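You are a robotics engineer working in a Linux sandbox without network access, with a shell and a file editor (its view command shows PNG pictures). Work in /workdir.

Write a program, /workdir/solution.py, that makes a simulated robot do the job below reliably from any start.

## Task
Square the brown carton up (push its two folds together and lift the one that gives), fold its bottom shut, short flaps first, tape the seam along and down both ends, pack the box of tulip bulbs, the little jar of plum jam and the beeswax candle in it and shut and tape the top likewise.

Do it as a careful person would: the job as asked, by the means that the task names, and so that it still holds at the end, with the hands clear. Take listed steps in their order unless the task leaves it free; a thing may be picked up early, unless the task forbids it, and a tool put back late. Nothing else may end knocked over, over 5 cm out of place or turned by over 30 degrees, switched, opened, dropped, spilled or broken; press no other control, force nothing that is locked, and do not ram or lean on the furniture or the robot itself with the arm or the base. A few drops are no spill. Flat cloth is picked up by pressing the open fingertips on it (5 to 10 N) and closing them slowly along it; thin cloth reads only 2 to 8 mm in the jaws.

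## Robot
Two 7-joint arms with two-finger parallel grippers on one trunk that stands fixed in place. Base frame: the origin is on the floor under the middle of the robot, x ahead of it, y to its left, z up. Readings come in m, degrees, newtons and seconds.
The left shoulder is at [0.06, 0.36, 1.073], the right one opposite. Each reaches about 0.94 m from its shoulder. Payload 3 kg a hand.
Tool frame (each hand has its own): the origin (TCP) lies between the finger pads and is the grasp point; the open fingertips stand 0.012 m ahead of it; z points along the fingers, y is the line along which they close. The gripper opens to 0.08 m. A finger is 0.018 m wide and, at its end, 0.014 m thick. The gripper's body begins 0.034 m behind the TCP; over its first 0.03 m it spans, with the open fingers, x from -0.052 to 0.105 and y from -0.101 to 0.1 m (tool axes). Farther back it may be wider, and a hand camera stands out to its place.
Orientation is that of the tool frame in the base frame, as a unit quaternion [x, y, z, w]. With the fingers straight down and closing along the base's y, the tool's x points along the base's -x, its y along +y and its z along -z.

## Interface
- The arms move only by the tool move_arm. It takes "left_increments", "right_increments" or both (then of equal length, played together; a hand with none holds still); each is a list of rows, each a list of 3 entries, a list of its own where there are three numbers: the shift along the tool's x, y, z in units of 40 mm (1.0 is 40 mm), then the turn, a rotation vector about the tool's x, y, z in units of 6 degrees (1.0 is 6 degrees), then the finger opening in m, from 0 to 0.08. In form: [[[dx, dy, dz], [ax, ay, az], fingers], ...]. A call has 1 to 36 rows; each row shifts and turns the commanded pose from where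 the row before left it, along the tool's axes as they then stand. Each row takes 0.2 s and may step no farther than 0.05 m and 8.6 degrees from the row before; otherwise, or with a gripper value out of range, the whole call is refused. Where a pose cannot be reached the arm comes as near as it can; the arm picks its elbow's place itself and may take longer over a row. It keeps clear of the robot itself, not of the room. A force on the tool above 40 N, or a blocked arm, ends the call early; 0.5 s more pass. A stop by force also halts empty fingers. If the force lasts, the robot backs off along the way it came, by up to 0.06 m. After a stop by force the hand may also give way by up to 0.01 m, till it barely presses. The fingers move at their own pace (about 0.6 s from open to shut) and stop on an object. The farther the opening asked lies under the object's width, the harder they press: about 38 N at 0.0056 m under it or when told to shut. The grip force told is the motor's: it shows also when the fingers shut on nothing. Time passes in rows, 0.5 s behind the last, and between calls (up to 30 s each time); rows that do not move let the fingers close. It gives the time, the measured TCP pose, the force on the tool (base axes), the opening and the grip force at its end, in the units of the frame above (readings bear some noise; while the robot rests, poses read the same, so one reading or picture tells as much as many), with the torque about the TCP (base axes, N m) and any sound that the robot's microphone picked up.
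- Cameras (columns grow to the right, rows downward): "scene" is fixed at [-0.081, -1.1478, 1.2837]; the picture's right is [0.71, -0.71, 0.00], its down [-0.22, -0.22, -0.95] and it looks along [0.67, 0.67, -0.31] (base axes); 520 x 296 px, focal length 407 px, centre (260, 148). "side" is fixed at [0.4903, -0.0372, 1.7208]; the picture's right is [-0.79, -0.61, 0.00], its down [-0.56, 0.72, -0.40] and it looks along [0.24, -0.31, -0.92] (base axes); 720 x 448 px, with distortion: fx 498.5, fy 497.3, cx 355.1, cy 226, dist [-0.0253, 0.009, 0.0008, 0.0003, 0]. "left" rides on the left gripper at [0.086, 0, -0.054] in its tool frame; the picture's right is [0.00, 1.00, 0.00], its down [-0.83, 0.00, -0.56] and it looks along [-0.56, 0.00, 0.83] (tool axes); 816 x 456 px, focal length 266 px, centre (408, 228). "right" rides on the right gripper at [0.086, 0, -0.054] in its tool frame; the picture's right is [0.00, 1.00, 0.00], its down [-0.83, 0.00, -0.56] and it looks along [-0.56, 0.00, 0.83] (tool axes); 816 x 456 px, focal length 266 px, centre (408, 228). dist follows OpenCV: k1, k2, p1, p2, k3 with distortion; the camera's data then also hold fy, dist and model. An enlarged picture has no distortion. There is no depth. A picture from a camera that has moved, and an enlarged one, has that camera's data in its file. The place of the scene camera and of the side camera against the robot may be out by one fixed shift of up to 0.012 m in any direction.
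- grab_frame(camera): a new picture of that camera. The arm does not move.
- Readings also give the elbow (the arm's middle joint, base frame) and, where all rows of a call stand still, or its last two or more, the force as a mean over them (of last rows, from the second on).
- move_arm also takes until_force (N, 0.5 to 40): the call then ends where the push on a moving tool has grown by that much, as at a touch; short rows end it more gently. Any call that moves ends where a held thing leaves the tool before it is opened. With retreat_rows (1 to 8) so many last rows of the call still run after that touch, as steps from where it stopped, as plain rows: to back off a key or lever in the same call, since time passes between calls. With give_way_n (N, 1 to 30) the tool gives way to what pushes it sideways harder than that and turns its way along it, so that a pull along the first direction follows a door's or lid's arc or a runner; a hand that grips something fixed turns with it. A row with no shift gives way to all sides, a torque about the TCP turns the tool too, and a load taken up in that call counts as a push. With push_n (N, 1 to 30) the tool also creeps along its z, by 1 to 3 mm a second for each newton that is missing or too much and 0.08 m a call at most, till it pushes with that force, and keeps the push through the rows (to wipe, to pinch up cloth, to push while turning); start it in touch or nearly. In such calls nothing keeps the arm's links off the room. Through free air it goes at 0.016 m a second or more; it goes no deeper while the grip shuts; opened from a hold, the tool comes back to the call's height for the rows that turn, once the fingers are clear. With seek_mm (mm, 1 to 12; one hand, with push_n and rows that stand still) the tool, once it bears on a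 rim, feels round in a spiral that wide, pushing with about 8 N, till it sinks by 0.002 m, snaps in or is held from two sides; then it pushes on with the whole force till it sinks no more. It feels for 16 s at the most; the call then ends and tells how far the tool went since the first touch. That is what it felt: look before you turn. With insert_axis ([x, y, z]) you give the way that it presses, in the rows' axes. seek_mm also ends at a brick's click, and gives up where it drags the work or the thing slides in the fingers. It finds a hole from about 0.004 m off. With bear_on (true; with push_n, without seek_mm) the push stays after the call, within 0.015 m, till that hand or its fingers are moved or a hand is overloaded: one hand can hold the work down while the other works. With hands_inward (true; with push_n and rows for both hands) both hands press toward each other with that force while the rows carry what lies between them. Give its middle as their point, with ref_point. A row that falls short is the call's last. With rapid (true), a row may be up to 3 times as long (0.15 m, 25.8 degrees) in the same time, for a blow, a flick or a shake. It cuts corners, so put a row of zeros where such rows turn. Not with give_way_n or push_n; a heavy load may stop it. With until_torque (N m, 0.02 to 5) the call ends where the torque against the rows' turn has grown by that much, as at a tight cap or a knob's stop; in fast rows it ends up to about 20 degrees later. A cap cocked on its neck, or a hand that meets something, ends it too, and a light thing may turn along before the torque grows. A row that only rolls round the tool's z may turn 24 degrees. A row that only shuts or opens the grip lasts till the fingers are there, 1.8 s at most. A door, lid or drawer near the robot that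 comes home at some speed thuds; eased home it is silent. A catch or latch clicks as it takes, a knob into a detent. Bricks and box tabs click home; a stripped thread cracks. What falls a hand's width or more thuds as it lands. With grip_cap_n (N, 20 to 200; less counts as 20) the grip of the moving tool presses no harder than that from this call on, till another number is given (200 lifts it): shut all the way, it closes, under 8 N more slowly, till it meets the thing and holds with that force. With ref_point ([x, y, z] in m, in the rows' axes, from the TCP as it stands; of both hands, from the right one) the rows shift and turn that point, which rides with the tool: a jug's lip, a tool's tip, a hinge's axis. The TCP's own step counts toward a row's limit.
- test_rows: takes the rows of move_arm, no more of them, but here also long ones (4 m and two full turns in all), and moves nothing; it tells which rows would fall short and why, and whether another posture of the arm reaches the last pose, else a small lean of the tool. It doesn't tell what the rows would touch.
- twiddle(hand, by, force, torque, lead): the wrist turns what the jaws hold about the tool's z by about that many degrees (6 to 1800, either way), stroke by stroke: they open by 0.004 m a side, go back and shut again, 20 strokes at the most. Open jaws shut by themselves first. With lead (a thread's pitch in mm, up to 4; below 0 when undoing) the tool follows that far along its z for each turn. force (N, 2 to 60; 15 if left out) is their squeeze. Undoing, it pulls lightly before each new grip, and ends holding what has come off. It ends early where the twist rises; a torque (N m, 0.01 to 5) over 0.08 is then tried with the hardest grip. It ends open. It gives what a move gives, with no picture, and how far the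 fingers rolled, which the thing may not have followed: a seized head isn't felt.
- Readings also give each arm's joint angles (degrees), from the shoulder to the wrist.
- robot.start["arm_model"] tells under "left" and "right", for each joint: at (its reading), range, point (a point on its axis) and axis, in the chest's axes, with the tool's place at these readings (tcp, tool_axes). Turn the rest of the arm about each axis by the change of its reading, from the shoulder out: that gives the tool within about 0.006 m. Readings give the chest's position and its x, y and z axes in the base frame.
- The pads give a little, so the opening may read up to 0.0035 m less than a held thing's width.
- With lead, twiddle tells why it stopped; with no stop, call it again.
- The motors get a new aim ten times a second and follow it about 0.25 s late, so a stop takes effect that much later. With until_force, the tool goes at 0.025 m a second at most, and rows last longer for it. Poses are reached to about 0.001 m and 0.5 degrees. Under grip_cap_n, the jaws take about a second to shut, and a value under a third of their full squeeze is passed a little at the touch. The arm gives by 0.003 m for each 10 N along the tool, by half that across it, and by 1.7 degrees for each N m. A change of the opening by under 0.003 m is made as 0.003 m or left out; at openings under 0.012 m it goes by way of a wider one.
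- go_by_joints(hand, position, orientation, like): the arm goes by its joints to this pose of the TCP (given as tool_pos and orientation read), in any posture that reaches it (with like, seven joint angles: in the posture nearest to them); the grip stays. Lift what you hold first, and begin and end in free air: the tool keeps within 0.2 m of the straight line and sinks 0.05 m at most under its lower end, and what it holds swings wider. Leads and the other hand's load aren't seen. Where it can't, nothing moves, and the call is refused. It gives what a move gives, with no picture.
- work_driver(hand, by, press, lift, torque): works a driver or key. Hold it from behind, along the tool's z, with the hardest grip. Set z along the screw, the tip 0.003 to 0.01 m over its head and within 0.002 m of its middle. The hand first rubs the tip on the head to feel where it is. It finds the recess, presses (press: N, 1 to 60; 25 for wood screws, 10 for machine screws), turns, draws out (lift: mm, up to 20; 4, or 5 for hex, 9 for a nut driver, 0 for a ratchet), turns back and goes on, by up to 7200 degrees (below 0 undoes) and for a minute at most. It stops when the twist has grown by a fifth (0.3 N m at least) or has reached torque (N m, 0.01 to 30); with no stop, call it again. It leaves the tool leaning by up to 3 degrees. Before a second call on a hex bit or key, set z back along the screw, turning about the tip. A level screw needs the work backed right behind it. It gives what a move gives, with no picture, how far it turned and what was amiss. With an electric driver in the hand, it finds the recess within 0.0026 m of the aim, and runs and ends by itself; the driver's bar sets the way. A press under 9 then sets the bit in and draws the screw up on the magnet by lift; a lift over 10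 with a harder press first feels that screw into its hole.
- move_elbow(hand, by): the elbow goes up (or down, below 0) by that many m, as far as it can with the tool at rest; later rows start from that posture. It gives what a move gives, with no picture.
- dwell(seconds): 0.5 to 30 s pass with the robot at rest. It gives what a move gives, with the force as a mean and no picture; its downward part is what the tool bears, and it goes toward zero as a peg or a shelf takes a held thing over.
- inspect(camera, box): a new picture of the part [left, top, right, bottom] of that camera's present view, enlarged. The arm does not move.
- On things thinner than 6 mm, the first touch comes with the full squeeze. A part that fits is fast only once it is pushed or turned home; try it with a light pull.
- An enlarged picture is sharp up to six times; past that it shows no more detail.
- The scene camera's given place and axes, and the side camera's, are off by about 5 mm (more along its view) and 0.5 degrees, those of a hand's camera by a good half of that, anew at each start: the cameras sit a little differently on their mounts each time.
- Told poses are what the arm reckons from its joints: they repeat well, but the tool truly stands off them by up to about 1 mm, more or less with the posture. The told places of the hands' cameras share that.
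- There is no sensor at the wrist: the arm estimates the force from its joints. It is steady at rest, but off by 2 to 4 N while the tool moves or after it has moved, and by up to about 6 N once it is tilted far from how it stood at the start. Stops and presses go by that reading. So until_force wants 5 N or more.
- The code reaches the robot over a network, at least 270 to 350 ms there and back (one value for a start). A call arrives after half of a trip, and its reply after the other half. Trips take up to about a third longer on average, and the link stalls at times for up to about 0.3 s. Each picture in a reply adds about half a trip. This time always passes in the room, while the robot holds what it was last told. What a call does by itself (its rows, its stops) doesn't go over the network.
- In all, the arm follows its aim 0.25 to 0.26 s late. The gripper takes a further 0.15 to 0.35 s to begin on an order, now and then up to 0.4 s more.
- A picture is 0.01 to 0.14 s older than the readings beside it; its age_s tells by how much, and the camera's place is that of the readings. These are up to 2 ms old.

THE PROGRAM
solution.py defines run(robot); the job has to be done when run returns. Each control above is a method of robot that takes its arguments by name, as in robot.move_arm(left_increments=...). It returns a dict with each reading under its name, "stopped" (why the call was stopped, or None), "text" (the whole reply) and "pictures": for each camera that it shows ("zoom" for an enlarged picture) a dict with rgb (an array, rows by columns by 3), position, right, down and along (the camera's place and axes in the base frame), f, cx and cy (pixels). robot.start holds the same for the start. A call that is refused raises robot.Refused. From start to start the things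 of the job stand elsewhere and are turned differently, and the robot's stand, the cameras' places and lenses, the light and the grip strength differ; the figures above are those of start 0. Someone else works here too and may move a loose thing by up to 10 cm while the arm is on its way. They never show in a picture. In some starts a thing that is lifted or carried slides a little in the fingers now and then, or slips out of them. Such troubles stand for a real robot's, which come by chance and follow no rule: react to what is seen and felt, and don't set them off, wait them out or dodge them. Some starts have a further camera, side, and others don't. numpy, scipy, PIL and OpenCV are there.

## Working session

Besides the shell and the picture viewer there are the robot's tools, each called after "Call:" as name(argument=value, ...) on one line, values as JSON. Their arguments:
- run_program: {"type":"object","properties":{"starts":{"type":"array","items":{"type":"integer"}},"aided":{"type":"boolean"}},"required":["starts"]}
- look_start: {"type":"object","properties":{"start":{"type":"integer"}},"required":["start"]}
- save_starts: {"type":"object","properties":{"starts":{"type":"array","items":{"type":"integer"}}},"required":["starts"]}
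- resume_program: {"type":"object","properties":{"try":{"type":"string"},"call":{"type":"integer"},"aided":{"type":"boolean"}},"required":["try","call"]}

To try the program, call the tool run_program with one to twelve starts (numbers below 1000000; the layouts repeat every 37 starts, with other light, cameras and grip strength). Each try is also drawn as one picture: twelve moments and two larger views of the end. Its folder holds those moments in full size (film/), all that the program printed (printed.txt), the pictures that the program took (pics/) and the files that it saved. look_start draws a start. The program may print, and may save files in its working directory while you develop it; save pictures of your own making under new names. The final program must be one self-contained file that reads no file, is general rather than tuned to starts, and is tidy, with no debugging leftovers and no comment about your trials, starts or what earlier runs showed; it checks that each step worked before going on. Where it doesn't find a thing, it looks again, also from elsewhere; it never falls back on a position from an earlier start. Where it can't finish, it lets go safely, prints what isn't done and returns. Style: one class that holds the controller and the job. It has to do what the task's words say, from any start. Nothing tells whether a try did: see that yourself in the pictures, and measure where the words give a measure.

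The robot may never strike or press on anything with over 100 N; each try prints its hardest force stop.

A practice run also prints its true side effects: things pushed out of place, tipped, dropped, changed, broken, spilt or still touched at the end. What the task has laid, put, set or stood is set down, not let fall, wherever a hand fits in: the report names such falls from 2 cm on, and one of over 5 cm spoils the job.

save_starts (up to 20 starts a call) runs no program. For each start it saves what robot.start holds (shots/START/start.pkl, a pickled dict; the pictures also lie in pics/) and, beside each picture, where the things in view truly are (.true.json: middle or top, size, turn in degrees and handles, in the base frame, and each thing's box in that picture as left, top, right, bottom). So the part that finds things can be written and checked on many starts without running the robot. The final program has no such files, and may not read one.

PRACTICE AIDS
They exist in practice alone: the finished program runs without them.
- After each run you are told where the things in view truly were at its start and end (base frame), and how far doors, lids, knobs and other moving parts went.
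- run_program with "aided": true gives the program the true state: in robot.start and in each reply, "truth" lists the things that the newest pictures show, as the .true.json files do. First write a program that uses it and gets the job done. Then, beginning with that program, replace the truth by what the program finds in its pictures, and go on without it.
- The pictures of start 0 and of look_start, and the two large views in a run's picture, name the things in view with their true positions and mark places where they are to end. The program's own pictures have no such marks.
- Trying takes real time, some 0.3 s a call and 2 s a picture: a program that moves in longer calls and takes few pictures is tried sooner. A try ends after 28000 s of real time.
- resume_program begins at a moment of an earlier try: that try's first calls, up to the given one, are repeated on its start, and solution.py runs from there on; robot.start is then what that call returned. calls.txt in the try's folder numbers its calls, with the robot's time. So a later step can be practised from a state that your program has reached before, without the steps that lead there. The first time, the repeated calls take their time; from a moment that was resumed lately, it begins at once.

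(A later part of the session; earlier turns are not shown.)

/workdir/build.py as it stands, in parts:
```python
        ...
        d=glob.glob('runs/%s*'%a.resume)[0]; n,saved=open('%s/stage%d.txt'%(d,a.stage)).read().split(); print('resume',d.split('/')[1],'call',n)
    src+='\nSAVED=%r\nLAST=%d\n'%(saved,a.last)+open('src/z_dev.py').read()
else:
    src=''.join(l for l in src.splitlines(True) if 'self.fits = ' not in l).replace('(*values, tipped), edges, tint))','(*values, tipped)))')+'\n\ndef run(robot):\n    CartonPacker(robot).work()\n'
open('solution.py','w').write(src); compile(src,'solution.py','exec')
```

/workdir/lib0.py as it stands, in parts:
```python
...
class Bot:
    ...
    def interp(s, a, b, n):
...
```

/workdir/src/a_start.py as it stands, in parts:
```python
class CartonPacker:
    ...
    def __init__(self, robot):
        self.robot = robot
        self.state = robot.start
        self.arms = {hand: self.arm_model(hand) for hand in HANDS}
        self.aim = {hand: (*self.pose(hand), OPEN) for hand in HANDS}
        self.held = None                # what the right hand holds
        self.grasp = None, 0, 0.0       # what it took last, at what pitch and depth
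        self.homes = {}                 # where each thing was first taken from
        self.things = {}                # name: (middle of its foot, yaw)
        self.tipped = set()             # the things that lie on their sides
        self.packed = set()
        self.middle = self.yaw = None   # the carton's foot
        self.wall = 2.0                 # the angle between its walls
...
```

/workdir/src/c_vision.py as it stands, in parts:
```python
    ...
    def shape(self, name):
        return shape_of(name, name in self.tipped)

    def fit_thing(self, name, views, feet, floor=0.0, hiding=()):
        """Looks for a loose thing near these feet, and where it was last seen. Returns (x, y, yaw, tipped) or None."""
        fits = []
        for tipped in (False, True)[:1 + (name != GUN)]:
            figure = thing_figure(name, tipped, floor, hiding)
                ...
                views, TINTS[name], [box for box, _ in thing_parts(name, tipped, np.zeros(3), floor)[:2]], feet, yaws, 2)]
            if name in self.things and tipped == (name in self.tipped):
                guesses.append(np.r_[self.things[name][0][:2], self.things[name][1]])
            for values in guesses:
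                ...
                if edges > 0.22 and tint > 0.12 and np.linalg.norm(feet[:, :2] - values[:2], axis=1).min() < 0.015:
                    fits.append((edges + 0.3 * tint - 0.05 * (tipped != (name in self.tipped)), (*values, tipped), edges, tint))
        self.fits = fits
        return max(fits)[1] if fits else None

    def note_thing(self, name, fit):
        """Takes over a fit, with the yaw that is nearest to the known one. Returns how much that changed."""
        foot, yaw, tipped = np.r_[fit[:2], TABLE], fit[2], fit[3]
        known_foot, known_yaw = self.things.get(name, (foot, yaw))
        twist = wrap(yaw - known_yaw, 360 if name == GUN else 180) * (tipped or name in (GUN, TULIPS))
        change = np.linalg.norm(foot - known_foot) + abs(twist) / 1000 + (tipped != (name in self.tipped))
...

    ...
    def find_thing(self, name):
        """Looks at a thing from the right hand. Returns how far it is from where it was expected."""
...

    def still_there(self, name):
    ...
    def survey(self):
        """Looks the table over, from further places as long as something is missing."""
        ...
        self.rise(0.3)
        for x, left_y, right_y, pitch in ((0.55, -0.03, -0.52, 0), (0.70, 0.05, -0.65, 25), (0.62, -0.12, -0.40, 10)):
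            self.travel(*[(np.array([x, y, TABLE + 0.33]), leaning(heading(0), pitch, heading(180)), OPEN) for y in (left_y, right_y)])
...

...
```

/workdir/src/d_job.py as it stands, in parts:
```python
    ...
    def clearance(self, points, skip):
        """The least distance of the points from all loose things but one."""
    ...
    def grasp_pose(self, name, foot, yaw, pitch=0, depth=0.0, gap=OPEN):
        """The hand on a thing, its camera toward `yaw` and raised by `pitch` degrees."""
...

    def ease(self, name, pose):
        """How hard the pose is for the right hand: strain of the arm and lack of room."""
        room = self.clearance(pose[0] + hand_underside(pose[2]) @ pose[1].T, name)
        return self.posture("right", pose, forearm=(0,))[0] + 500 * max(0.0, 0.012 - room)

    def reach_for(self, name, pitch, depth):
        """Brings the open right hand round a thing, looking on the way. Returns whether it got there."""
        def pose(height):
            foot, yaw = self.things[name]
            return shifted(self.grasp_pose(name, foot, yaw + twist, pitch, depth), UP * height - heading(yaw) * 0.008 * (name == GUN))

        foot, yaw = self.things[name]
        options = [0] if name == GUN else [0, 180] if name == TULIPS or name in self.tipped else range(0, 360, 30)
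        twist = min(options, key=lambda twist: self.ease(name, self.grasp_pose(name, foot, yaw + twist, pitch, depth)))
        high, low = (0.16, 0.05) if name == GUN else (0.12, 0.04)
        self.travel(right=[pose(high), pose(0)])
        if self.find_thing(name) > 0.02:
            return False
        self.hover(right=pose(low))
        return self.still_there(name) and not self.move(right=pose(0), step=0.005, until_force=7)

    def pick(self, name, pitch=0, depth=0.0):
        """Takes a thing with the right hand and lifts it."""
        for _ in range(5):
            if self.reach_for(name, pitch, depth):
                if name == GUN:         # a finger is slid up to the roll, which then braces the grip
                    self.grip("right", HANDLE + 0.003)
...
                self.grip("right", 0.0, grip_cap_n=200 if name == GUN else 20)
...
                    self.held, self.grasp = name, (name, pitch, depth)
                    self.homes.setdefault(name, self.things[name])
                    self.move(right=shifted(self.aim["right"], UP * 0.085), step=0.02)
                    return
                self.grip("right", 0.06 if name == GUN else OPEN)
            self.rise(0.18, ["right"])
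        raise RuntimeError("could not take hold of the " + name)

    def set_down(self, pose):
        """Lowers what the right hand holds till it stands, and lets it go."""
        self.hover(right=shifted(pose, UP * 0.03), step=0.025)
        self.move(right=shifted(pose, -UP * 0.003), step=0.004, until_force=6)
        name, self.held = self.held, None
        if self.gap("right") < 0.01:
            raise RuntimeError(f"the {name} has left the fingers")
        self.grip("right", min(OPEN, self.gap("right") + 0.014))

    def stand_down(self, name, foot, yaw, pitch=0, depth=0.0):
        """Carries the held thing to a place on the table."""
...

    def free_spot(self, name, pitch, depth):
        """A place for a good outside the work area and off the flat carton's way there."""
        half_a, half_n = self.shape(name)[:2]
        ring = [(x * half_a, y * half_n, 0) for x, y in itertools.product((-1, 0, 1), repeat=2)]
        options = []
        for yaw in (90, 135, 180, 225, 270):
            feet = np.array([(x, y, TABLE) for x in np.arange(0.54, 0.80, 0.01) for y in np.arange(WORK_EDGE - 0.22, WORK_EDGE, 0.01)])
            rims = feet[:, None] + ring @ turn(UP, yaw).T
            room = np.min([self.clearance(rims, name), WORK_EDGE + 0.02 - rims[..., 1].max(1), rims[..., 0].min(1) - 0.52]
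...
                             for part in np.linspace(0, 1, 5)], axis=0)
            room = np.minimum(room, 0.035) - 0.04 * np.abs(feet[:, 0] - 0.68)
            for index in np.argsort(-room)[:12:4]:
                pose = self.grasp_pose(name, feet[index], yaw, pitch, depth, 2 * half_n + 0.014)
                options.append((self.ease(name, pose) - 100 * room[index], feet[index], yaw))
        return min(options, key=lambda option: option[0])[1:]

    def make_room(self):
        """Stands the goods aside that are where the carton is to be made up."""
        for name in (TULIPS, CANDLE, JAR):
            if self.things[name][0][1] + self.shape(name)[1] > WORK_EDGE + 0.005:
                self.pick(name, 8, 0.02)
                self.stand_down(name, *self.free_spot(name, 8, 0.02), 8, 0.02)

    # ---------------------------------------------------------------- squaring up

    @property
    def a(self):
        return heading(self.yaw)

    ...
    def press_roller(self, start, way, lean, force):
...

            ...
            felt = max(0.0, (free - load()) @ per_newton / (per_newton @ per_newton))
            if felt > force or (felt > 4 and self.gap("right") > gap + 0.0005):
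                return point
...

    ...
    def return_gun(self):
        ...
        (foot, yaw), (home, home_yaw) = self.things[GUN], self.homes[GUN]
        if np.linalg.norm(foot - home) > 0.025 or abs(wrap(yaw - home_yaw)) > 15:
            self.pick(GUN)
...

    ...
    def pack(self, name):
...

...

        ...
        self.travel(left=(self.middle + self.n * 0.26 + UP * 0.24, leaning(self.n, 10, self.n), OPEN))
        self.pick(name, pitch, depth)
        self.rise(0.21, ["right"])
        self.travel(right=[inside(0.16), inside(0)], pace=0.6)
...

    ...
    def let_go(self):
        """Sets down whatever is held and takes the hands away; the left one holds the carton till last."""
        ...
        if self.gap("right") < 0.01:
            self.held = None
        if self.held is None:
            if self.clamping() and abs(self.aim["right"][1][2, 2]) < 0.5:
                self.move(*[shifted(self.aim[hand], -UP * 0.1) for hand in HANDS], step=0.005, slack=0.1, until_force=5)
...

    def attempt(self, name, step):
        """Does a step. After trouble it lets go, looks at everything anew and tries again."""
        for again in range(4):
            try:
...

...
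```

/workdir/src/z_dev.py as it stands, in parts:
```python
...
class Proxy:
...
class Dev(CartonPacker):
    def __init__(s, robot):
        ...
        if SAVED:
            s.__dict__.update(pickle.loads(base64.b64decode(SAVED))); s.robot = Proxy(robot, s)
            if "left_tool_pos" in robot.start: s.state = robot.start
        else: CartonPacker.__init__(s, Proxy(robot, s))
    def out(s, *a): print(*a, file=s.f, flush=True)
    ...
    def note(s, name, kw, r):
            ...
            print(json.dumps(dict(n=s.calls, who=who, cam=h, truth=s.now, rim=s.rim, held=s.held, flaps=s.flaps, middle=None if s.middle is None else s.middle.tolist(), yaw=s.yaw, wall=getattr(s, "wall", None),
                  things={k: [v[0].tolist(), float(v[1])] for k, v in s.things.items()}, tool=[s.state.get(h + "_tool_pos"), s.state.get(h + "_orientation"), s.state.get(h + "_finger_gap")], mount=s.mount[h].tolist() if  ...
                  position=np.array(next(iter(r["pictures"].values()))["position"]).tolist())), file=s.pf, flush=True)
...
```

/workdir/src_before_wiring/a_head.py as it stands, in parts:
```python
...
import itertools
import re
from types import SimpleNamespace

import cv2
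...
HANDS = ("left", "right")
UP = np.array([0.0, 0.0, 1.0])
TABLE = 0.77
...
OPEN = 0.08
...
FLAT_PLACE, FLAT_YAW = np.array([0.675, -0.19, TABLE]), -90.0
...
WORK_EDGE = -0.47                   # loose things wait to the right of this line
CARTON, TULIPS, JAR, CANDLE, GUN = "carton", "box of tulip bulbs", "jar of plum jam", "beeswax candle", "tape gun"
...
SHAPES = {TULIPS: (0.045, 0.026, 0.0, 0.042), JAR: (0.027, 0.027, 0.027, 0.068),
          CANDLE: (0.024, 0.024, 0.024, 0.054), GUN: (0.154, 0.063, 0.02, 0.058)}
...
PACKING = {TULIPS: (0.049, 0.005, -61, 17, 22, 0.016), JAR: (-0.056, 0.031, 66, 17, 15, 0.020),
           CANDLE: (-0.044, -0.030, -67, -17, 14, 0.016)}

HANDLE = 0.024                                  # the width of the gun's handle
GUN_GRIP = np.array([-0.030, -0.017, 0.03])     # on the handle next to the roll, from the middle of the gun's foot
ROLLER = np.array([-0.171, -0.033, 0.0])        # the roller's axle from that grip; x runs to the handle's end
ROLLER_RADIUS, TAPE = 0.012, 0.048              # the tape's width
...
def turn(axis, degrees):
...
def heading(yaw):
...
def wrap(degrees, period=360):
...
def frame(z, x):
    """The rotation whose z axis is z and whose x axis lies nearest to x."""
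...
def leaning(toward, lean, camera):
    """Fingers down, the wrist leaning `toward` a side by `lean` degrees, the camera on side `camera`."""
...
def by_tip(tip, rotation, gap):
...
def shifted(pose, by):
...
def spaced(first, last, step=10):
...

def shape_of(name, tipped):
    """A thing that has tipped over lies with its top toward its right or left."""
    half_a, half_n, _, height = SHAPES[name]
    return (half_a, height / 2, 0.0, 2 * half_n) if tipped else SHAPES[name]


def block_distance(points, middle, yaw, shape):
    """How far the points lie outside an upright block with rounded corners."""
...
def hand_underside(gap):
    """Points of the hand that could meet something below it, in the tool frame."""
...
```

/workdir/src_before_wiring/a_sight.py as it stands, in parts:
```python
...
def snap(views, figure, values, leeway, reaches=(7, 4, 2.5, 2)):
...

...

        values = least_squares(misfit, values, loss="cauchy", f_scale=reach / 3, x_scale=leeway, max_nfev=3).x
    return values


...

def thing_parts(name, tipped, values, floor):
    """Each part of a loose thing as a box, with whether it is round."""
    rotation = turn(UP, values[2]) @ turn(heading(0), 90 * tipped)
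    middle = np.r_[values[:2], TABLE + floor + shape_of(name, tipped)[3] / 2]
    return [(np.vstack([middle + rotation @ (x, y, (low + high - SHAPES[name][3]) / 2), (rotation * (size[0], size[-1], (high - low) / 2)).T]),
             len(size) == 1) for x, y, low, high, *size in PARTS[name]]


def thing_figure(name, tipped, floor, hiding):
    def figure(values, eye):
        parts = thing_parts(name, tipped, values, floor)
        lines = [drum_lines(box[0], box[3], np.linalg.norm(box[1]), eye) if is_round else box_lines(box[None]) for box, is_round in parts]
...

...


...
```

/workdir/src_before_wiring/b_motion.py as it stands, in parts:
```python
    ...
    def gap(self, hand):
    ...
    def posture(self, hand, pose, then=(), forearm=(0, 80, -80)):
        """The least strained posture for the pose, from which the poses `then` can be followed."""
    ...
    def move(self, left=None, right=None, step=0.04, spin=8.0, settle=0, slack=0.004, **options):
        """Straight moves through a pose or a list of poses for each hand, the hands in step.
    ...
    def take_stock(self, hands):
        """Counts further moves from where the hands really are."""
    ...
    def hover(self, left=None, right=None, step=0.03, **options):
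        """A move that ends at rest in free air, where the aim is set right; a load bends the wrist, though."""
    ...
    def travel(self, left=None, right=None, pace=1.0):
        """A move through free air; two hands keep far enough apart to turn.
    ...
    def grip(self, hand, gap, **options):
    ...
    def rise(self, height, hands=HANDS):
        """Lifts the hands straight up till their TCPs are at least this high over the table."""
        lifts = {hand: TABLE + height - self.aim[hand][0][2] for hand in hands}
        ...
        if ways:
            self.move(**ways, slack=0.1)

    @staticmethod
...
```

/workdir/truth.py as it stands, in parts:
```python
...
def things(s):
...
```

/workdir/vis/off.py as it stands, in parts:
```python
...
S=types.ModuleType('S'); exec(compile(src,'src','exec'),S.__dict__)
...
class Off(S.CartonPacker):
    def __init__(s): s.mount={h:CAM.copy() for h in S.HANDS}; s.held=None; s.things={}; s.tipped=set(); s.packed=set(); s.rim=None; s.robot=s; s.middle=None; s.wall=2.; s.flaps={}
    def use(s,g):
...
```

```bash
cd /workdir && python3 - <<'EOF'
def sub(path, old, new, n=1):
    s=open(path).read(); assert s.count(old)==n, (path, old, s.count(old)); open(path,'w').write(s.replace(old,new))
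J='src/d_job.py'; V='src/c_vision.py'; A='src/a_start.py'; H='src/a_head.py'; G='src/a_sight.py'; M='src/b_motion.py'
sub(H,'''def shape_of(name, tipped):
    """A thing that has tipped over lies with its top toward its right or left."""
    half_a, half_n, _, height = SHAPES[name]
    return (half_a, height / 2, 0.0, 2 * half_n) if tipped else SHAPES[name]''','''def shape_of(name, roll):
    """The shape of a thing that lies rolled by so many degrees about its length."""
    half_a, half_n, _, height = SHAPES[name]
    return (half_a, height / 2, 0.0, 2 * half_n) if roll % 180 else SHAPES[name]''')
sub(H,'''HANDLE = 0.024 ''','''# How the gun can lie: for each roll about its length, the rise of its nose and the height of its middle.
GUN_RESTS = {0: (0, 0.029), 90: (6.4, 0.0455), 180: (0, 0.025), 270: (21.5, 0.0497)}
HANDLE = 0.024 ''')
sub(A,'''        self.tipped = set()             # the things that lie on their sides
''','''        self.rolls = dict.fromkeys(SHAPES, 0)   # how far a fall has rolled it over
''')
sub(G,'''def thing_parts(name, tipped, values, floor):
    """Each part of a loose thing as a box, with whether it is round."""
    rotation = turn(UP, values[2]) @ turn(heading(0), 90 * tipped)
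    middle = np.r_[values[:2], TABLE + floor + shape_of(name, tipped)[3] / 2]
''','''def thing_parts(name, roll, values, floor=0.0):
    """Each part of a loose thing as a box, with whether it is round."""
    nose, height = GUN_RESTS[roll] if name == GUN else (0, shape_of(name, roll)[3] / 2)
    rotation = turn(UP, values[2]) @ turn(heading(-90), nose) @ turn(heading(0), roll)
    middle = np.r_[values[:2], TABLE + floor + height]
''')
sub(G,'''def thing_figure(name, tipped, floor, hiding):
    def figure(values, eye):
        parts = thing_parts(name, tipped, values, floor)''','''def thing_figure(name, roll, floor, hiding):
    def figure(values, eye):
        parts = thing_parts(name, roll, values, floor)''')
sub(V,'shape_of(name, name in self.tipped)','shape_of(name, self.rolls[name])')
sub(V,'Returns (x, y, yaw, tipped) or None','Returns (x, y, yaw, roll) or None')
sub(V,'for tipped in (False, True)[:1 + (name != GUN)]:','for roll in GUN_RESTS if name == GUN else (0, 90):')
sub(V,'if name in self.things and tipped == (name in self.tipped):','if name in self.things and roll == self.rolls[name]:')
sub(V,'0.05 * (tipped != (name in self.tipped)), (*values, tipped), edges, tint))','0.05 * (roll != self.rolls[name]), (*values, roll), edges, tint))')
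sub(V,'''        foot, yaw, tipped = np.r_[fit[:2], TABLE], fit[2], fit[3]''','''        foot, yaw, roll = np.r_[fit[:2], TABLE], fit[2], fit[3]''')
sub(V,'''* (tipped or name in (GUN, TULIPS))''','''* (roll > 0 or name in (GUN, TULIPS))''')
sub(V,'''(tipped != (name in self.tipped))
        self.things[name] = foot, known_yaw + twist
        self.tipped = self.tipped - {name} | ({name} if tipped else set())
''','''(roll != self.rolls[name])
        self.things[name], self.rolls[name] = (foot, known_yaw + twist), roll
''')
s=open(V).read().replace('tipped','roll'); open(V,'w').write(s)
sub(V,'(0.70, 0.05, -0.65, 25), (0.62, -0.12, -0.40, 10)','(0.62, 0.10, -0.64, 12), (0.60, -0.10, -0.38, 5)')
sub('build.py',"'(*values, tipped), edges, tint))','(*values, tipped)))'","'(*values, roll), edges, tint))','(*values, roll)))'")
sub('src/z_dev.py','tipped=list(s.tipped)','rolls=s.rolls')
sub('src/z_dev.py','''s.robot = Proxy(robot, s)
''','''s.robot = Proxy(robot, s)
            if "rolls" not in s.__dict__: s.rolls = dict.fromkeys(SHAPES, 0)
''')
sub('vis/off.py','s.tipped=set()','s.rolls=dict.fromkeys(S.SHAPES,0)')
sub(G,'''        values = least_squares(misfit, values, loss="cauchy", f_scale=reach / 3, x_scale=leeway, max_nfev=3).x
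''','''        values = least_squares(misfit, values, loss="cauchy", f_scale=reach / 3, x_scale=leeway, max_nfev=3).x
        values = np.where(np.abs(values - start) < 5 * leeway, values, start)
''')
sub(M,'''            self.move(**ways, slack=0.1)
''','''            self.move(**ways, slack=1.0)
''')
sub(M,'''        """Lifts the hands straight up till their TCPs are at least this high over the table."""''','''        """Lifts the hands straight up till their TCPs are this high over the table, or the arms are stretched."""''')
s=open(J).read()
i=s.index('    def ease(self'); j=s.index('    def set_down(')
s=s[:i]+'''    def ease(self, name, pose):
        """How hard the pose is for the right hand: strain of the arm and lack of room."""
        room = self.clearance(pose[0] + hand_underside(pose[2]) @ pose[1].T, name)
        return self.posture("right", pose, forearm=(0,))[0] + 150 * max(0.0, 0.012 - room) + 1000 * max(0.0, -room)

    def best_grasp(self, name, foot, yaw, pitches, depth):
        """How hard the easiest grasp of a thing is, with its twist against the thing and its pitch."""
        twists = [0] if name == GUN else [0, 180] if name == TULIPS or self.rolls[name] else range(0, 360, 30)
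        return min((self.ease(name, self.grasp_pose(name, foot, yaw + twist, pitch, depth)) + 0.5 * (pitch != pitches[0]), twist, pitch)
                   for twist in twists for pitch in pitches)

    def reach_for(self, name, pose):
        """Brings the right hand down to pose(foot, yaw) of a thing, looking on the way. Returns whether it got there."""
        def over(height):
            return shifted(pose(*self.things[name]), UP * height)

        high, low = (0.16, 0.05) if name == GUN else (0.12, 0.04)
        self.travel(right=[over(high), over(0)])
        if self.find_thing(name) < 0.02:
            self.hover(right=over(low))
            if self.still_there(name) and not self.move(right=over(0), step=0.005, until_force=7):
                return True
        self.rise(0.18, ["right"])
        return False

    def pick(self, name, pitches=(0,), depth=0.0):
        """Takes a thing with the right hand, at the first of the pitches if it can, and lifts it."""
        def pose(foot, yaw):
            return shifted(self.grasp_pose(name, foot, yaw + twist, pitch, depth), -heading(yaw) * 0.008 * (name == GUN))

        for _ in range(6):
            _, twist, pitch = self.best_grasp(name, *self.things[name], pitches, depth)
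            if name == GUN and self.rolls[GUN]:
                self.right_gun()
            elif self.reach_for(name, pose):
                if name == GUN:         # a finger is slid up to the roll, which then braces the grip
                    self.grip("right", HANDLE + 0.003)
                    self.move(right=shifted(self.aim["right"], heading(self.things[GUN][1]) * 0.014), step=0.003, settle=1)
                self.grip("right", 0.0, grip_cap_n=200 if name == GUN else 20)
                if -0.007 < self.gap("right") - (HANDLE if name == GUN else 2 * self.shape(name)[1]) < 0.003:
                    self.held, self.grasp = name, (name, pitch, depth)
                    self.homes.setdefault(name, self.things[name])
                    self.move(right=shifted(self.aim["right"], UP * 0.085), step=0.02, slack=0.03)
                    return
                self.grip("right", 0.06 if name == GUN else OPEN)
                self.rise(0.18, ["right"])
        raise RuntimeError("could not take hold of the " + name)

    def right_gun(self):
        """Lays the fallen gun on its plate again."""
        if self.rolls[GUN] == 180:
            self.flip_gun()
        else:
            self.tip_gun()
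        self.survey()

    def tip_gun(self):
        """Pushes the gun over from its edge, with shut fingers against the roll."""
        def pose(foot, yaw):
            hub = thing_parts(GUN, roll, np.r_[foot[:2], yaw])[2][0][0]
            return by_tip(hub + UP * 0.022 - heading(yaw + roll) * 0.055, leaning(-heading(camera), lean, heading(camera)), 0.0)

        roll, options = self.rolls[GUN], []
        for camera, lean in itertools.product(range(0, 360, 45), (0, 15)):
            options.append((self.ease(GUN, pose(*self.things[GUN])) + 0.03 * lean, camera, lean))
        _, camera, lean = min(options)
        if self.reach_for(GUN, pose):
            self.move(right=shifted(self.aim["right"], heading(self.things[GUN][1] + roll) * 0.08), step=0.005, slack=0.05)

    def flip_gun(self):
        """Lifts the gun that lies face down by its handle's end till it hangs, and lays it down the other way round."""
        def pose(foot, yaw):
            return foot + turn(UP, yaw) @ (GUN_END * (1, -1, 0.8)), frame(-UP, heading(yaw) * side), 0.05

        def laying(angle):
            tilt = np.radians(angle)
            point = home + turn(UP, home_yaw) @ (GUN_END + GUN_LENGTH * np.array([1.15 * (1 - np.sin(tilt)), 0, np.cos(tilt)]))
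            return point, leaning(-heading(home_yaw), np.interp(angle, [50, 85], [45, 0]), -heading(home_yaw) * side), 0.0

        (home, home_yaw), options = self.homes[GUN], []
        for side in (1, -1):
            options.append((self.ease(GUN, pose(*self.things[GUN])), side))
        side = min(options)[1]
        if self.reach_for(GUN, pose):
            self.grip("right", 0.0, grip_cap_n=20)
            self.move(right=shifted(self.aim["right"], UP * (GUN_LENGTH + 0.05)), step=0.015, slack=0.05)
            self.travel(right=[shifted(laying(10), UP * 0.06), laying(90)], pace=0.5)
            self.move(right=[laying(angle) for angle in spaced(10, 90)], step=0.012, spin=4)
            self.grip("right", 0.05)

'''+s[j:]
i=s.index('    def free_spot('); j=s.index('    # ---------------------------------------------------------------- squaring up')
s=s[:i]+'''    def free_spot(self, name, pitch, depth):
        """A place for a good outside the work area and off the flat carton's way there, from which it can be packed."""
        half_a, half_n = self.shape(name)[:2]
        ring = [(x * half_a, y * half_n, 0) for x, y in itertools.product((-1, 0, 1), repeat=2)]
        feet = np.array([(x, y, TABLE) for x in np.arange(0.54, 0.80, 0.01) for y in np.arange(WORK_EDGE - 0.22, WORK_EDGE, 0.01)])
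        options = []
        for yaw in range(0, 360, 45):
            rims = feet[:, None] + ring @ turn(UP, yaw).T
            room = np.min([self.clearance(rims, name), WORK_EDGE + 0.02 - rims[..., 1].max(1), rims[..., 0].min(1) - 0.52]
                          + [block_distance(rims, self.middle + (FLAT_PLACE - self.middle) * part, self.yaw, (0.17, 0.119, 0, 0.01)).min(1)
                             for part in np.linspace(0, 1, 5) if self.rim is None], axis=0)
            room = np.minimum(room, 0.035) - 0.04 * np.abs(feet[:, 0] - 0.68)
            for index in np.argsort(-room)[:20:4]:
                poses = (self.grasp_pose(name, feet[index], yaw, pitch, depth, 2 * half_n + 0.014),
                         self.grasp_pose(name, feet[index], yaw, *PACKING[name][4:]))
                options.append((sum(self.ease(name, pose) for pose in poses) - 100 * room[index], feet[index], yaw))
        return min(options, key=lambda option: option[0])[1:]

    def put_aside(self, name):
        self.pick(name, (8, 28, -8), 0.02)
        self.stand_down(name, *self.free_spot(*self.grasp), *self.grasp[1:])

    def make_room(self):
        """Stands the goods aside that are where the carton is to be made up."""
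        for name in (TULIPS, CANDLE, JAR):
            if self.things[name][0][1] + self.shape(name)[1] > WORK_EDGE + 0.005:
                self.put_aside(name)

'''+s[j:]
open(J,'w').write(s)
sub(H,'''ROLLER = np.array''','''GUN_END = np.array([-0.138, -0.0175, 0.03])     # on the handle's end
GUN_LENGTH = 0.29                               # from there to the nose
ROLLER = np.array''')
sub(J,'''        self.pick(name, pitch, depth)
        self.rise(0.21''','''        if self.best_grasp(name, *self.things[name], [pitch], depth)[0] > 1.8:
            self.put_aside(name)
        self.pick(name, [pitch], depth)
        self.rise(0.21''')
sub(J,'''if felt > force or (felt > 4 and self.gap("right") > gap + 0.0005):''','''if felt > force or self.gap("right") > gap + (0.0005 if felt > 4 else 0.0009):''')
sub(J,'''abs(wrap(yaw - home_yaw)) > 15:''','''abs(wrap(yaw - home_yaw)) > 15 or self.rolls[GUN]:''')
sub(J,'for again in range(4):','for again in range(6):')
EOF
grep -n "tipped" src/*.py; cat > src/y_probe.py <<'EOF'

    def steps(self):
        def recover():
            self.take_stock(HANDS)
            self.let_go()
            self.survey()
            self.pick(GUN)
            self.rise(0.25, ["right"])
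            self.stand_down(GUN, *self.homes[GUN])
        return [("recover", recover)] * 16
EOF
python3 build.py --resume 080_start8 --stage 15 --last 16
```

```text
src/d_job.py:306:            tipped = turn(a, -90 * part)
src/d_job.py:307:            point = start + (WORK_PLACE + UP * 0.118 - start) * part + tipped @ (UP + a / np.tan(swing)) * 0.02
src/d_job.py:308:            return self.clamp_pose(point + side * a * (HALF_A + CARD / 2 - squeeze), -side * a, tipped @ turn(a, 40) @ -UP, 10, 0.035)
resume 080_start8 call 325
```

Call:
resume_program(try="080_start8", call=360, aided=true)

```text
start 8: the program ran to its end; ended at 1158 s after 112 calls; force stops 0; side effects: none; picture: runs/083_start8/film.png
truly, at the start (base frame, m): brown carton middle [0.735, -0.203, 0.772], turned -94.0 degrees; box of tulip bulbs middle [0.595, 0.016, 0.791], turned -40.0 degrees; brown carton inside top [0.693, -0.2, 0.843], turned -94.0 degrees; little jar of plum jam middle [0.69, -0.545, 0.804], turned -90.0 degrees; beeswax candle middle [0.73, -0.05, 0.797], turned -90.0 degrees; brown carton back bottom flap middle [0.642, -0.337, 0.781], turned to 0.0 degrees (shut 90.0, open 0.0); brown carton right bottom flap middle [0.644, -0.367, 0.774], turned to -0.0 degrees (shut 90.0, open 0.0); brown carton front bottom flap middle [0.651, -0.197, 0.772], turned to 0.0 degrees (shut 90.0, open 0.0); brown carton back wall middle [0.726, -0.342, 0.781], turned to 178.0 degrees (shut 90.0, open 0.0); brown carton left bottom flap middle [0.657, -0.167, 0.778], turned to 0.0 degrees (shut 90.0, open 0.0); arm rest board middle [0.635, -0.475, 0.66], turned 180.0 degrees; brown carton left wall middle [0.737, -0.173, 0.778], turned to 2.0 degrees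 (shut 90.0, open 0.0); brown carton back top flap middle [0.809, -0.348, 0.781], turned to 0.0 degrees (shut 90.0, open 0.0)
truly, at the end (base frame, m): brown carton middle [0.61, -0.197, 0.82], turned 164.0 degrees; box of tulip bulbs middle [0.674, -0.135, 0.798], turned 104.0 degrees; brown carton inside top [0.63, -0.128, 0.778], turned 164.0 degrees; little jar of plum jam middle [0.576, -0.081, 0.811], turned 78.0 degrees; beeswax candle middle [0.577, -0.145, 0.804], turned -111.0 degrees; teal tape gun middle [0.824, -0.346, 0.816], turned -1.0 degrees; carton leaflet middle [1.09, -0.3, 0.903], turned -90.0 degrees; brown carton left top flap middle [0.69, -0.147, 0.865], turned to 88.5 degrees (shut 90.0, open 0.0); brown carton front top flap middle [0.617, -0.173, 0.894], turned to 44.3 degrees (shut 90.0, open 0.0); brown carton left wall middle [0.725, -0.155, 0.82], turned to 87.3 degrees (shut 90.0, open 0.0); brown carton left bottom flap middle [0.69, -0.147, 0.775], turned to 89.7 degrees (shut 90.0, open 0.0); brown carton back top flap middle [0.637, -0.08, 0.895], turned to 42.0 degrees (shut 90.0, open 0.0)
truly, parts that move: brown carton back bottom flap turns from 90 (shut) to 0 (open) degrees: 0 at the start, -3.2 to 90.3 on the way, 90 at the end; brown carton right bottom flap turns from 90 (shut) to 0 (open) degrees: -0 at the start, -0 to 130.9 on the way, 89.7 at the end; brown carton front bottom flap turns from 90 (shut) to 0 (open) degrees: 0 at the start, -0.1 to 90.4 on the way, 90 at the end; brown carton back wall turns from 90 (shut) to 0 (open) degrees: 178 at the start, 45 to 178 on the way, 92.7 at the end; brown carton left bottom flap turns from 90 (shut) to 0 (open) degrees: 0 at the start, 0 to 132.4 on the way,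 89.7 at the end; brown carton left wall turns from 90 (shut) to 0 (open) degrees: 2 at the start, 2 to 135 on the way, 87.3 at the end; brown carton back top flap turns from 90 (shut) to 0 (open) degrees: 0 at the start, -111.9 to 90.3 on the way, 42 at the end; brown carton left top flap turns from 90 (shut) to 0 (open) degrees: 0 at the start, -108 to 103 on the way, 88.5 at the end
Trying to recover: it found no way there; nothing moved
Trying to recover: it found no way there; nothing moved
Trying to recover: it found no way there; nothing moved
Trying to recover: it found no way there; nothing moved
Trying to recover: it found no way there; nothing moved
Trying to recover: it found no way there; nothing moved
```

```bash
cd /workdir && ./lg - 's/(right hand): the //;s/ >> .*//;s/h([-0-9 ]*)//' 200 | grep -v "   err"
```

```text
09:02
runs/083_start8
=== stage 15 recover call 325 real 0
FAILED (see printed) [31.3, 33.6, 13.3, 103.1, -22.2, 34.9, 42.6] [-38.1, 37.9, 25.3, 73.7, 19.5, 63.2, 19.5]
#326 t-1 recover>let_go
#327 t885 let_go>let_go |L p(560 -107 907) F(-0 2 -1) g80.0 |R p(790 -552 1088) F(0 -1 -0) g79.8
JUMP teal tape gun [0.732, -0.674, 0.799] -1.0 [0.808, -0.402, 0.816] -21.0 90
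#328 t887 let_go>rise |L p(559 -107 1067) F(0 1 -2) g80.0
#329 t890 travel>swing |L p(549 -29 1096) F(-1 -0 -0) g80.0 |R p(550 -519 1100) F(1 0 1) g79.8
#330 t-1 recover>survey
#331 t-1 recover>survey
SEE tape gun (809 -402) 338.2 tip90 e0.44 t0.37 ERR(1.3 0.1) -0.8 tilt90 cpu5.7
#332 t900 travel>swing |L p(449 300 1101) F(2 1 -0) g80.0
#333 t903 travel>swing |R p(821 -468 1023) F(-0 -0 2) g0.0
#334 t-1 find_thing>fit_near
SEE tape gun (809 -402) 338.2 tip90 e0.53 t0.75 ERR(0.8 -0.2) -0.8 tilt90 cpu2.0
#335 t908 tip_gun>reach_for |R p(820 -465 912) F(0 0 1) g0.0
#336 t-1 still_there>fit_near
SEE tape gun (808 -403) 338.4 tip90 e0.52 t0.73 ERR(0.5 -0.6) -0.6 tilt90 cpu2.3
#337 t913 tip_gun>reach_for |R p(820 -466 864) F(-0 2 1) g0.0
JUMP teal tape gun [0.808, -0.402, 0.816] -21.0 [0.824, -0.346, 0.816] -1.0 90
#338 t918 right_gun>tip_gun |R p(850 -393 864) F(0 1 2) g0.0
#339 t921 survey>rise |R p(848 -393 1036) F(-0 2 1) g0.0 TXT right hand out of reach, approached as far as the arm can: row 6 (row 6: the arm is stretched; short by 0.035 m and 0.0 degrees)
#340 t924 travel>swing |L p(551 -30 1102) F(0 0 -1) g80.0 |R p(549 -520 1100) F(0 -0 1) g80.0
#341 t-1 right_gun>survey
#342 t-1 right_gun>survey
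SEE tape gun (824 -346) -1.2 tip90 e0.42 t0.31 ERR(0.5 -0.2) -0.2 tilt90 cpu5.8
#343 t934 travel>swing |L p(450 300 1100) F(2 1 -1) g80.0
#344 t938 travel>swing |R p(834 -447 1065) F(0 1 1) g0.0 TXT right hand out of reach, approached as far as the arm can: row 9 (row 9: the arm is stretched; short by 0.008 m and 1.0 degrees)
FAILED (see printed) [9.7, -28.2, -1.0, 142.6, -0.3, 65.8, 8.7] [-9.6, 58.2, 9.3, 29.2, -6.8, 92.8, -40.4]
#345 t-1 attempt>let_go
#346 t941 let_go>let_go |L p(450 300 1116) F(0 0 -2) g80.0 |R p(833 -446 1072) F(-1 0 -0) g40.0 TXT right hand out of reach, approached as far as the arm can: row 2 (row 2: the arm is stretched; short
#347 t945 travel>swing |L p(666 -1 1029) F(2 0 0) g80.0 |R p(590 -253 1038) F(-0 0 1) g80.0
#348 t-1 view_carton>find_carton
#349 t-1 view_carton>find_carton
SEE carton True best0 q0.51 L3926 (627 -127) -16.0 w93 [89 43 89 45] ERR(0.2 -0.3) -0.1 w0.4 [1 1 0 1] cpu0.6
#350 t949 survey>rise |L p(666 -1 1070) F(2 1 -1) g80.0 |R p(590 -253 1070) F(-0 1 1) g80.0
#351 t954 travel>swing |L p(550 -30 1100) F(2 0 -0) g80.0 |R p(550 -519 1099) F(-1 1 0) g80.0
#352 t-1 attempt>survey
#353 t-1 attempt>survey
SEE tape gun (825 -346) -1.3 tip90 e0.43 t0.32 ERR(0.7 -0.1) -0.3 tilt90 cpu6.0
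#354 t964 travel>swing |L p(449 300 1100) F(-0 -2 -1) g80.0
FAILED (see printed) [25.1, -29.2, -14.5, 142.5, -7.7, 66.4, 15.4] [-16.7, -6.8, -1.4, 122.3, 0.2, 64.4, -18.0]
#355 t-1 recover>let_go
#356 t966 let_go>let_go |L p(450 300 1125) F(3 -0 -3) g80.0 |R p(550 -519 1124) F(1 2 0) g80.0
#357 t969 travel>swing |L p(551 -30 1101) F(2 2 -1) g80.0 |R p(550 -520 1100) F(0 1 1) g80.0
#358 t-1 recover>survey
#359 t-1 recover>survey
SEE tape gun (824 -346) -1.1 tip90 e0.44 t0.32 ERR(0.4 0.1) -0.1 tilt90 cpu5.9
#360 t979 travel>swing |L p(450 300 1099) F(1 -0 -1) g80.0
#361 t982 travel>swing |R p(835 -442 1064) F(-0 2 1) g0.0 TXT right hand out of reach, approached as far as the arm can: row 9 (row 9: the arm is stretched; short by 0.008 m and 1.0 degrees)
FAILED (see printed) [23.9, -29.1, -13.7, 142.6, -6.9, 66.1, 14.6] [-7.1, 57.8, 3.9, 29.6, -3.6, 92.7, -40.9]
#362 t-1 attempt>let_go
#363 t985 let_go>let_go |L p(450 300 1116) F(1 -1 -2) g80.0 |R p(834 -441 1072) F(0 1 1) g40.0 TXT right hand out of reach, approached as far as the arm can: row 2 (row 2: the arm is stretched; short 
#364 t989 travel>swing |L p(664 -1 1030) F(2 0 -1) g80.0 |R p(590 -254 1038) F(0 1 1) g80.0
#365 t-1 view_carton>find_carton
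#366 t-1 view_carton>find_carton
SEE carton True best0 q0.50 L3913 (627 -127) -15.8 w93 [91 44 86 45] ERR(0.1 0.0) 0.1 w0.2 [2 2 -2 1] cpu0.6
#367 t992 survey>rise |L p(664 -1 1070) F(0 -1 -2) g80.0 |R p(591 -254 1070) F(1 1 1) g80.0
#368 t996 travel>swing |L p(550 -30 1100) F(1 0 -2) g80.0 |R p(550 -520 1099) F(1 -0 -0) g80.0
#369 t-1 attempt>survey
#370 t-1 attempt>survey
SEE tape gun (825 -346) 358.7 tip90 e0.43 t0.32 ERR(0.9 0.1) -0.3 tilt90 cpu5.5
#371 t1006 travel>swing |L p(450 300 1101) F(1 -0 -1) g80.0
FAILED (see printed) [36.4, -31.2, -24.3, 142.2, -13.6, 67.4, 20.5] [-14.7, -6.6, -3.2, 121.9, -0.5, 64.8, -17.8]
#372 t-1 recover>let_go
#373 t1008 let_go>let_go |L p(451 300 1126) F(0 1 -0) g80.0 |R p(551 -519 1124) F(-1 0 2) g80.0
#374 t1011 travel>swing |L p(550 -30 1100) F(1 -1 0) g80.0 |R p(550 -520 1100) F(-0 -0 1) g80.0
#375 t-1 recover>survey
#376 t-1 recover>survey
SEE tape gun (825 -347) -1.0 tip90 e0.42 t0.33 ERR(0.8 -0.7) 0.0 tilt90 cpu5.3
#377 t1021 travel>swing |L p(451 300 1100) F(-0 -1 -3) g80.0
#378 t1024 travel>swing |R p(835 -444 1066) F(0 0 0) g0.0 TXT right hand out of reach, approached as far as the arm can: row 9 (row 9: the arm is stretched; short by 0.01 m and 1.0 degrees)
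FAILED (see printed) [33.3, -30.6, -22.0, 142.4, -11.9, 66.7, 18.7] [-6.8, 60.3, 2.7, 24.8, -2.7, 94.7, -40.9]
#379 t-1 attempt>let_go
#380 t1027 let_go>let_go |L p(451 301 1116) F(2 1 -2) g80.0 |R p(832 -443 1074) F(-0 2 0) g40.0 TXT right hand out of reach, approached as far as the arm can: row 2 (row 2: the arm is stretched; short
#381 t1031 travel>swing |L p(664 -2 1029) F(0 0 -0) g80.0 |R p(591 -252 1038) F(-0 1 -1) g80.0
#382 t-1 view_carton>find_carton
#383 t-1 view_carton>find_carton
SEE carton True best0 q0.51 L3906 (627 -127) -15.7 w92 [91 43 87 45] ERR(0.5 0.4) 0.2 w-0.2 [3 1 -1 1] cpu0.6
#384 t1035 survey>rise |L p(664 -1 1070) F(2 -0 -2) g80.0 |R p(592 -252 1070) F(-0 1 0) g80.0
#385 t1039 travel>swing |L p(550 -30 1100) F(0 -0 -0) g80.0 |R p(550 -520 1101) F(-0 2 0) g80.0
#386 t-1 attempt>survey
#387 t-1 attempt>survey
SEE tape gun (824 -346) -0.9 tip90 e0.43 t0.34 ERR(0.4 -0.3) 0.1 tilt90 cpu5.6
#388 t1049 travel>swing |L p(450 299 1101) F(2 2 -1) g80.0
FAILED (see printed) [44.1, -33.2, -30.9, 141.8, -17.7, 68.8, 24.1] [-16.3, -6.7, -1.8, 122.0, -0.1, 64.6, -18.2]
#389 t-1 recover>let_go
#390 t1051 let_go>let_go |L p(449 300 1126) F(1 0 -4) g80.0 |R p(550 -520 1126) F(0 -1 1) g80.0
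#391 t1054 travel>swing |L p(550 -30 1101) F(1 1 -0) g80.0 |R p(550 -520 1099) F(-1 -0 1) g80.0
#392 t-1 recover>survey
#393 t-1 recover>survey
SEE tape gun (825 -346) 358.7 tip90 e0.42 t0.32 ERR(0.9 -0.3) -0.3 tilt90 cpu5.5
#394 t1064 travel>swing |L p(450 300 1099) F(2 1 0) g80.0
#395 t1067 travel>swing |R p(836 -438 1064) F(-0 0 1) g0.0 TXT right hand out of reach, approached as far as the arm can: row 9 (row 9: the arm is stretched; short by 0.008 m and 1.0 degrees)
FAILED (see printed) [38.4, -31.8, -26.4, 142.3, -14.7, 67.5, 21.3] [-6.8, 59.4, 4.3, 26.8, -4.2, 93.9, -41.1]
#396 t-1 attempt>let_go
#397 t1070 let_go>let_go |L p(450 301 1116) F(-0 1 -1) g80.0 |R p(833 -438 1072) F(1 1 1) g40.0 TXT right hand out of reach, approached as far as the arm can: row 2 (row 2: the arm is stretched; short
#398 t1074 travel>swing |L p(664 -2 1030) F(-1 1 -1) g80.0 |R p(592 -252 1038) F(-0 0 1) g80.0
#399 t-1 view_carton>find_carton
#400 t-1 view_carton>find_carton
SEE carton True best0 q0.51 L3912 (627 -127) -15.7 w92 [86 43 85 46] ERR(0.1 -0.1) 0.2 w0.0 [-3 1 -3 1] cpu0.5
#401 t1078 survey>rise |L p(664 -1 1070) F(1 1 -1) g80.0 |R p(593 -251 1070) F(0 1 0) g80.0
#402 t1082 travel>swing |L p(550 -30 1100) F(2 0 -2) g80.0 |R p(551 -519 1100) F(-0 1 2) g80.0
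#403 t-1 attempt>survey
#404 t-1 attempt>survey
SEE tape gun (824 -346) 359.0 tip90 e0.42 t0.34 ERR(-0.2 -0.5) 0.0 tilt90 cpu5.6
#405 t1092 travel>swing |L p(450 300 1100) F(1 1 1) g80.0
FAILED (see printed) [49.0, -35.1, -35.2, 141.9, -20.8, 69.3, 26.5] [-14.4, -6.7, -3.5, 122.0, -0.5, 64.6, -17.8]
#406 t-1 recover>let_go
#407 t1094 let_go>let_go |L p(450 301 1125) F(-1 2 -3) g80.0 |R p(551 -520 1126) F(0 1 0) g80.0
#408 t1097 travel>swing |L p(551 -30 1100) F(0 1 -1) g80.0 |R p(550 -520 1100) F(-0 2 0) g80.0
#409 t-1 recover>survey
#410 t-1 recover>survey
SEE tape gun (825 -346) -1.0 tip90 e0.43 t0.33 ERR(1.3 0.2) 0.0 tilt90 cpu5.7
#411 t1106 travel>swing |L p(451 300 1098) F(1 1 -1) g80.0
#412 t1110 travel>swing |R p(834 -443 1067) F(0 1 0) g0.0 TXT right hand out of reach, approached as far as the arm can: row 9 (row 9: the arm is stretched; short by 0.01 m and 1.0 degrees)
FAILED (see printed) [43.6, -33.2, -31.0, 142.3, -17.4, 67.7, 23.3] [-6.7, 62.2, 2.7, 21.2, -2.4, 96.4, -41.1]
#413 t-1 attempt>let_go
#414 t1113 let_go>let_go |L p(451 300 1115) F(1 2 -3) g80.0 |R p(833 -443 1075) F(0 1 0) g40.0 TXT right hand out of reach, approached as far as the arm can: row 2 (row 2: the arm is stretched; short 
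#415 t1117 travel>swing |L p(664 -2 1029) F(-0 -0 -0) g80.0 |R p(592 -253 1037) F(0 0 1) g80.0
#416 t-1 view_carton>find_carton
#417 t-1 view_carton>find_carton
SEE carton True best0 q0.51 L3908 (627 -127) -15.8 w92 [91 43 86 45] ERR(-0.4 -0.0) 0.2 w-0.0 [3 1 -2 1] cpu0.5
#418 t1121 survey>rise |L p(664 -2 1070) F(2 -0 0) g80.0 |R p(592 -252 1070) F(-0 -0 1) g80.0
#419 t1125 travel>swing |L p(550 -30 1099) F(2 1 0) g80.0 |R p(553 -520 1100) F(0 0 1) g80.0
#420 t-1 attempt>survey
#421 t-1 attempt>survey
SEE tape gun (824 -346) -1.3 tip90 e0.42 t0.33 ERR(0.4 -0.4) -0.3 tilt90 cpu5.6
#422 t1135 travel>swing |L p(449 300 1101) F(1 0 -1) g80.0
FAILED (see printed) [52.1, -36.5, -37.6, 141.6, -22.8, 70.4, 28.3] [-15.6, -6.2, -2.3, 121.4, -0.3, 64.9, -18.4]
#423 t-1 recover>let_go
#424 t1137 let_go>let_go |L p(450 300 1127) F(0 0 -1) g80.0 |R p(553 -520 1124) F(0 1 -0) g80.0
#425 t1140 travel>swing |L p(551 -30 1099) F(1 1 -1) g80.0 |R p(550 -521 1100) F(-1 0 1) g80.0
#426 t-1 recover>survey
#427 t-1 recover>survey
SEE tape gun (825 -346) -1.1 tip90 e0.43 t0.32 ERR(1.3 -0.1) -0.1 tilt90 cpu6.2
#428 t1150 travel>swing |L p(450 301 1101) F(0 -1 -2) g80.0
#429 t1154 travel>swing |R p(834 -443 1066) F(-0 1 2) g0.0 TXT right hand out of reach, approached as far as the arm can: row 9 (row 9: the arm is stretched; short by 0.01 m and 1.0 degrees)
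GAVE UP
FAILED (see printed) [45.7, -33.7, -32.6, 141.8, -18.7, 68.7, 24.6] [-6.9, 61.2, 3.5, 23.2, -3.4, 95.8, -40.9]
#430 t-1 let_go
#431 t1158 let_go>let_go |L p(451 301 1117) F(0 1 -3) g80.0 |R p(832 -443 1074) F(0 1 2) g40.0 TXT right hand out of reach, approached as far as the arm can: row 2 (row 2: the arm is stretched; short 
```

```bash
cd /workdir && python3 - <<'EOF'
def sub(path, old, new, n=1):
    s=open(path).read(); assert s.count(old)==n, (path, old, s.count(old)); open(path,'w').write(s.replace(old,new))
J='src/d_job.py'; H='src/a_head.py'
sub(H,'import re\n','import re\nfrom functools import partial\n')
sub(J,'''        return self.posture("right", pose, forearm=(0,))[0] + 150''','''        strain = self.posture("right", shifted(pose, UP * 0.15), [pose], forearm=(0,))[0]
        return strain + 150''')
s=open(J).read()
i=s.index('    def tip_gun('); j=s.index('    def set_down(')
s=s[:i]+'''    def easiest(self, poses):
        """Of several ways to take the gun, each a function of its foot and yaw, the easiest."""
        return min(poses, key=lambda pose: self.ease(GUN, pose(*self.things[GUN])))

    def tip_gun(self):
        """Takes the gun that stands on its edge by its roll, and leans it over so that it settles on its plate."""
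        def on_roll(twist, lean, foot, yaw):
            hub = thing_parts(GUN, roll, np.r_[foot[:2], yaw])[2][0][0]
            return by_tip(hub + UP * 0.026, leaning(heading(yaw), lean, heading(yaw + twist)), OPEN)

        roll, (home, home_yaw) = self.rolls[GUN], self.homes[GUN]
        pose = self.easiest([partial(on_roll, twist, lean) for twist in (0, 180) for lean in (0, -15, 15)])
        if self.reach_for(GUN, pose):
            way = heading(home_yaw + roll)
            edge, tilt = home - way * 0.045, turn(np.cross(UP, way), 42)
            position, rotation, _ = pose(edge - way * 0.025, home_yaw)
            leant = edge + tilt @ (position - edge), tilt @ rotation, 0.0
            self.grip("right", 0.0, grip_cap_n=40)
            self.move(right=shifted(self.aim["right"], UP * 0.1), step=0.02, slack=0.05)
            self.travel(right=[shifted(leant, UP * 0.11), leant], pace=0.6)
            self.set_down(leant)
            self.move(right=(self.aim["right"][0] + way * 0.05 + UP * 0.015, leant[1], OPEN), step=0.005)

    def flip_gun(self):
        """Lifts the gun that lies face down by its handle's end till it hangs, and lays it down the other way round."""
        def on_end(twist, foot, yaw):
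            return foot + turn(UP, yaw) @ (GUN_END * (1, -1, 0.8)), frame(-UP, heading(yaw + twist)), 0.05

        def laying(angle):
            tilt = np.radians(angle)
            point = home + turn(UP, home_yaw) @ (GUN_END + GUN_LENGTH * np.array([1.15 * (1 - np.sin(tilt)), 0, np.cos(tilt)]))
            return point, leaning(-heading(home_yaw), np.interp(angle, [50, 85], [45, 0]), -heading(home_yaw + pose.args[0])), 0.0

        home, home_yaw = self.homes[GUN]
        pose = self.easiest([partial(on_end, twist) for twist in (0, 180)])
        if self.reach_for(GUN, pose):
            self.grip("right", 0.0, grip_cap_n=20)
            self.move(right=shifted(self.aim["right"], UP * (GUN_LENGTH + 0.05)), step=0.015, slack=0.05)
            self.travel(right=[shifted(laying(10), UP * 0.06), laying(90)], pace=0.5)
            self.move(right=[laying(angle) for angle in spaced(10, 90)], step=0.012, spin=4)
            self.grip("right", 0.05)

'''+s[j:]
open(J,'w').write(s)
sub(J,'''        name, self.held = self.held, None
        if self.gap("right") < 0.01:
            raise RuntimeError(f"the {name} has left the fingers")''','''        self.held = None
        if self.gap("right") < 0.01:
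            raise RuntimeError("the fingers have lost their hold")''')
EOF
cat > lc <<'EOF'
#!/bin/bash
# lc [run-glob|-] [from-regex] [max lines] [width]: compact log
cd /workdir; if [ -z "$1" ] || [ "$1" = "-" ]; then ds=$(ls -d runs/* | tail -1); else ds=$(ls -d runs/$1); fi
for d in $ds; do echo $d $(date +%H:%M); sed -n "/${2:-.}/,\$p" $d/log.txt | grep -v '   err\| t-1 ' | sed 's/ >> .*//;s/approached as far as the arm can: //;s/ (1 is at the shoulder)//;s/h([-0-9 ]*)//;s/(right hand): the //;s/; the commanded pose.*TXT/ /;s/; the commanded pose[a-z ]*//;s/ cpu.*//;s/force on the tool changed by as much as was asked[a-z; ]*/touch /' | head -${3:-60} | cut -c1-${4:-170}; done
EOF
chmod +x lc; python3 build.py --resume 080_start8 --stage 15 --last 16
```

```text
resume 080_start8 call 325
```

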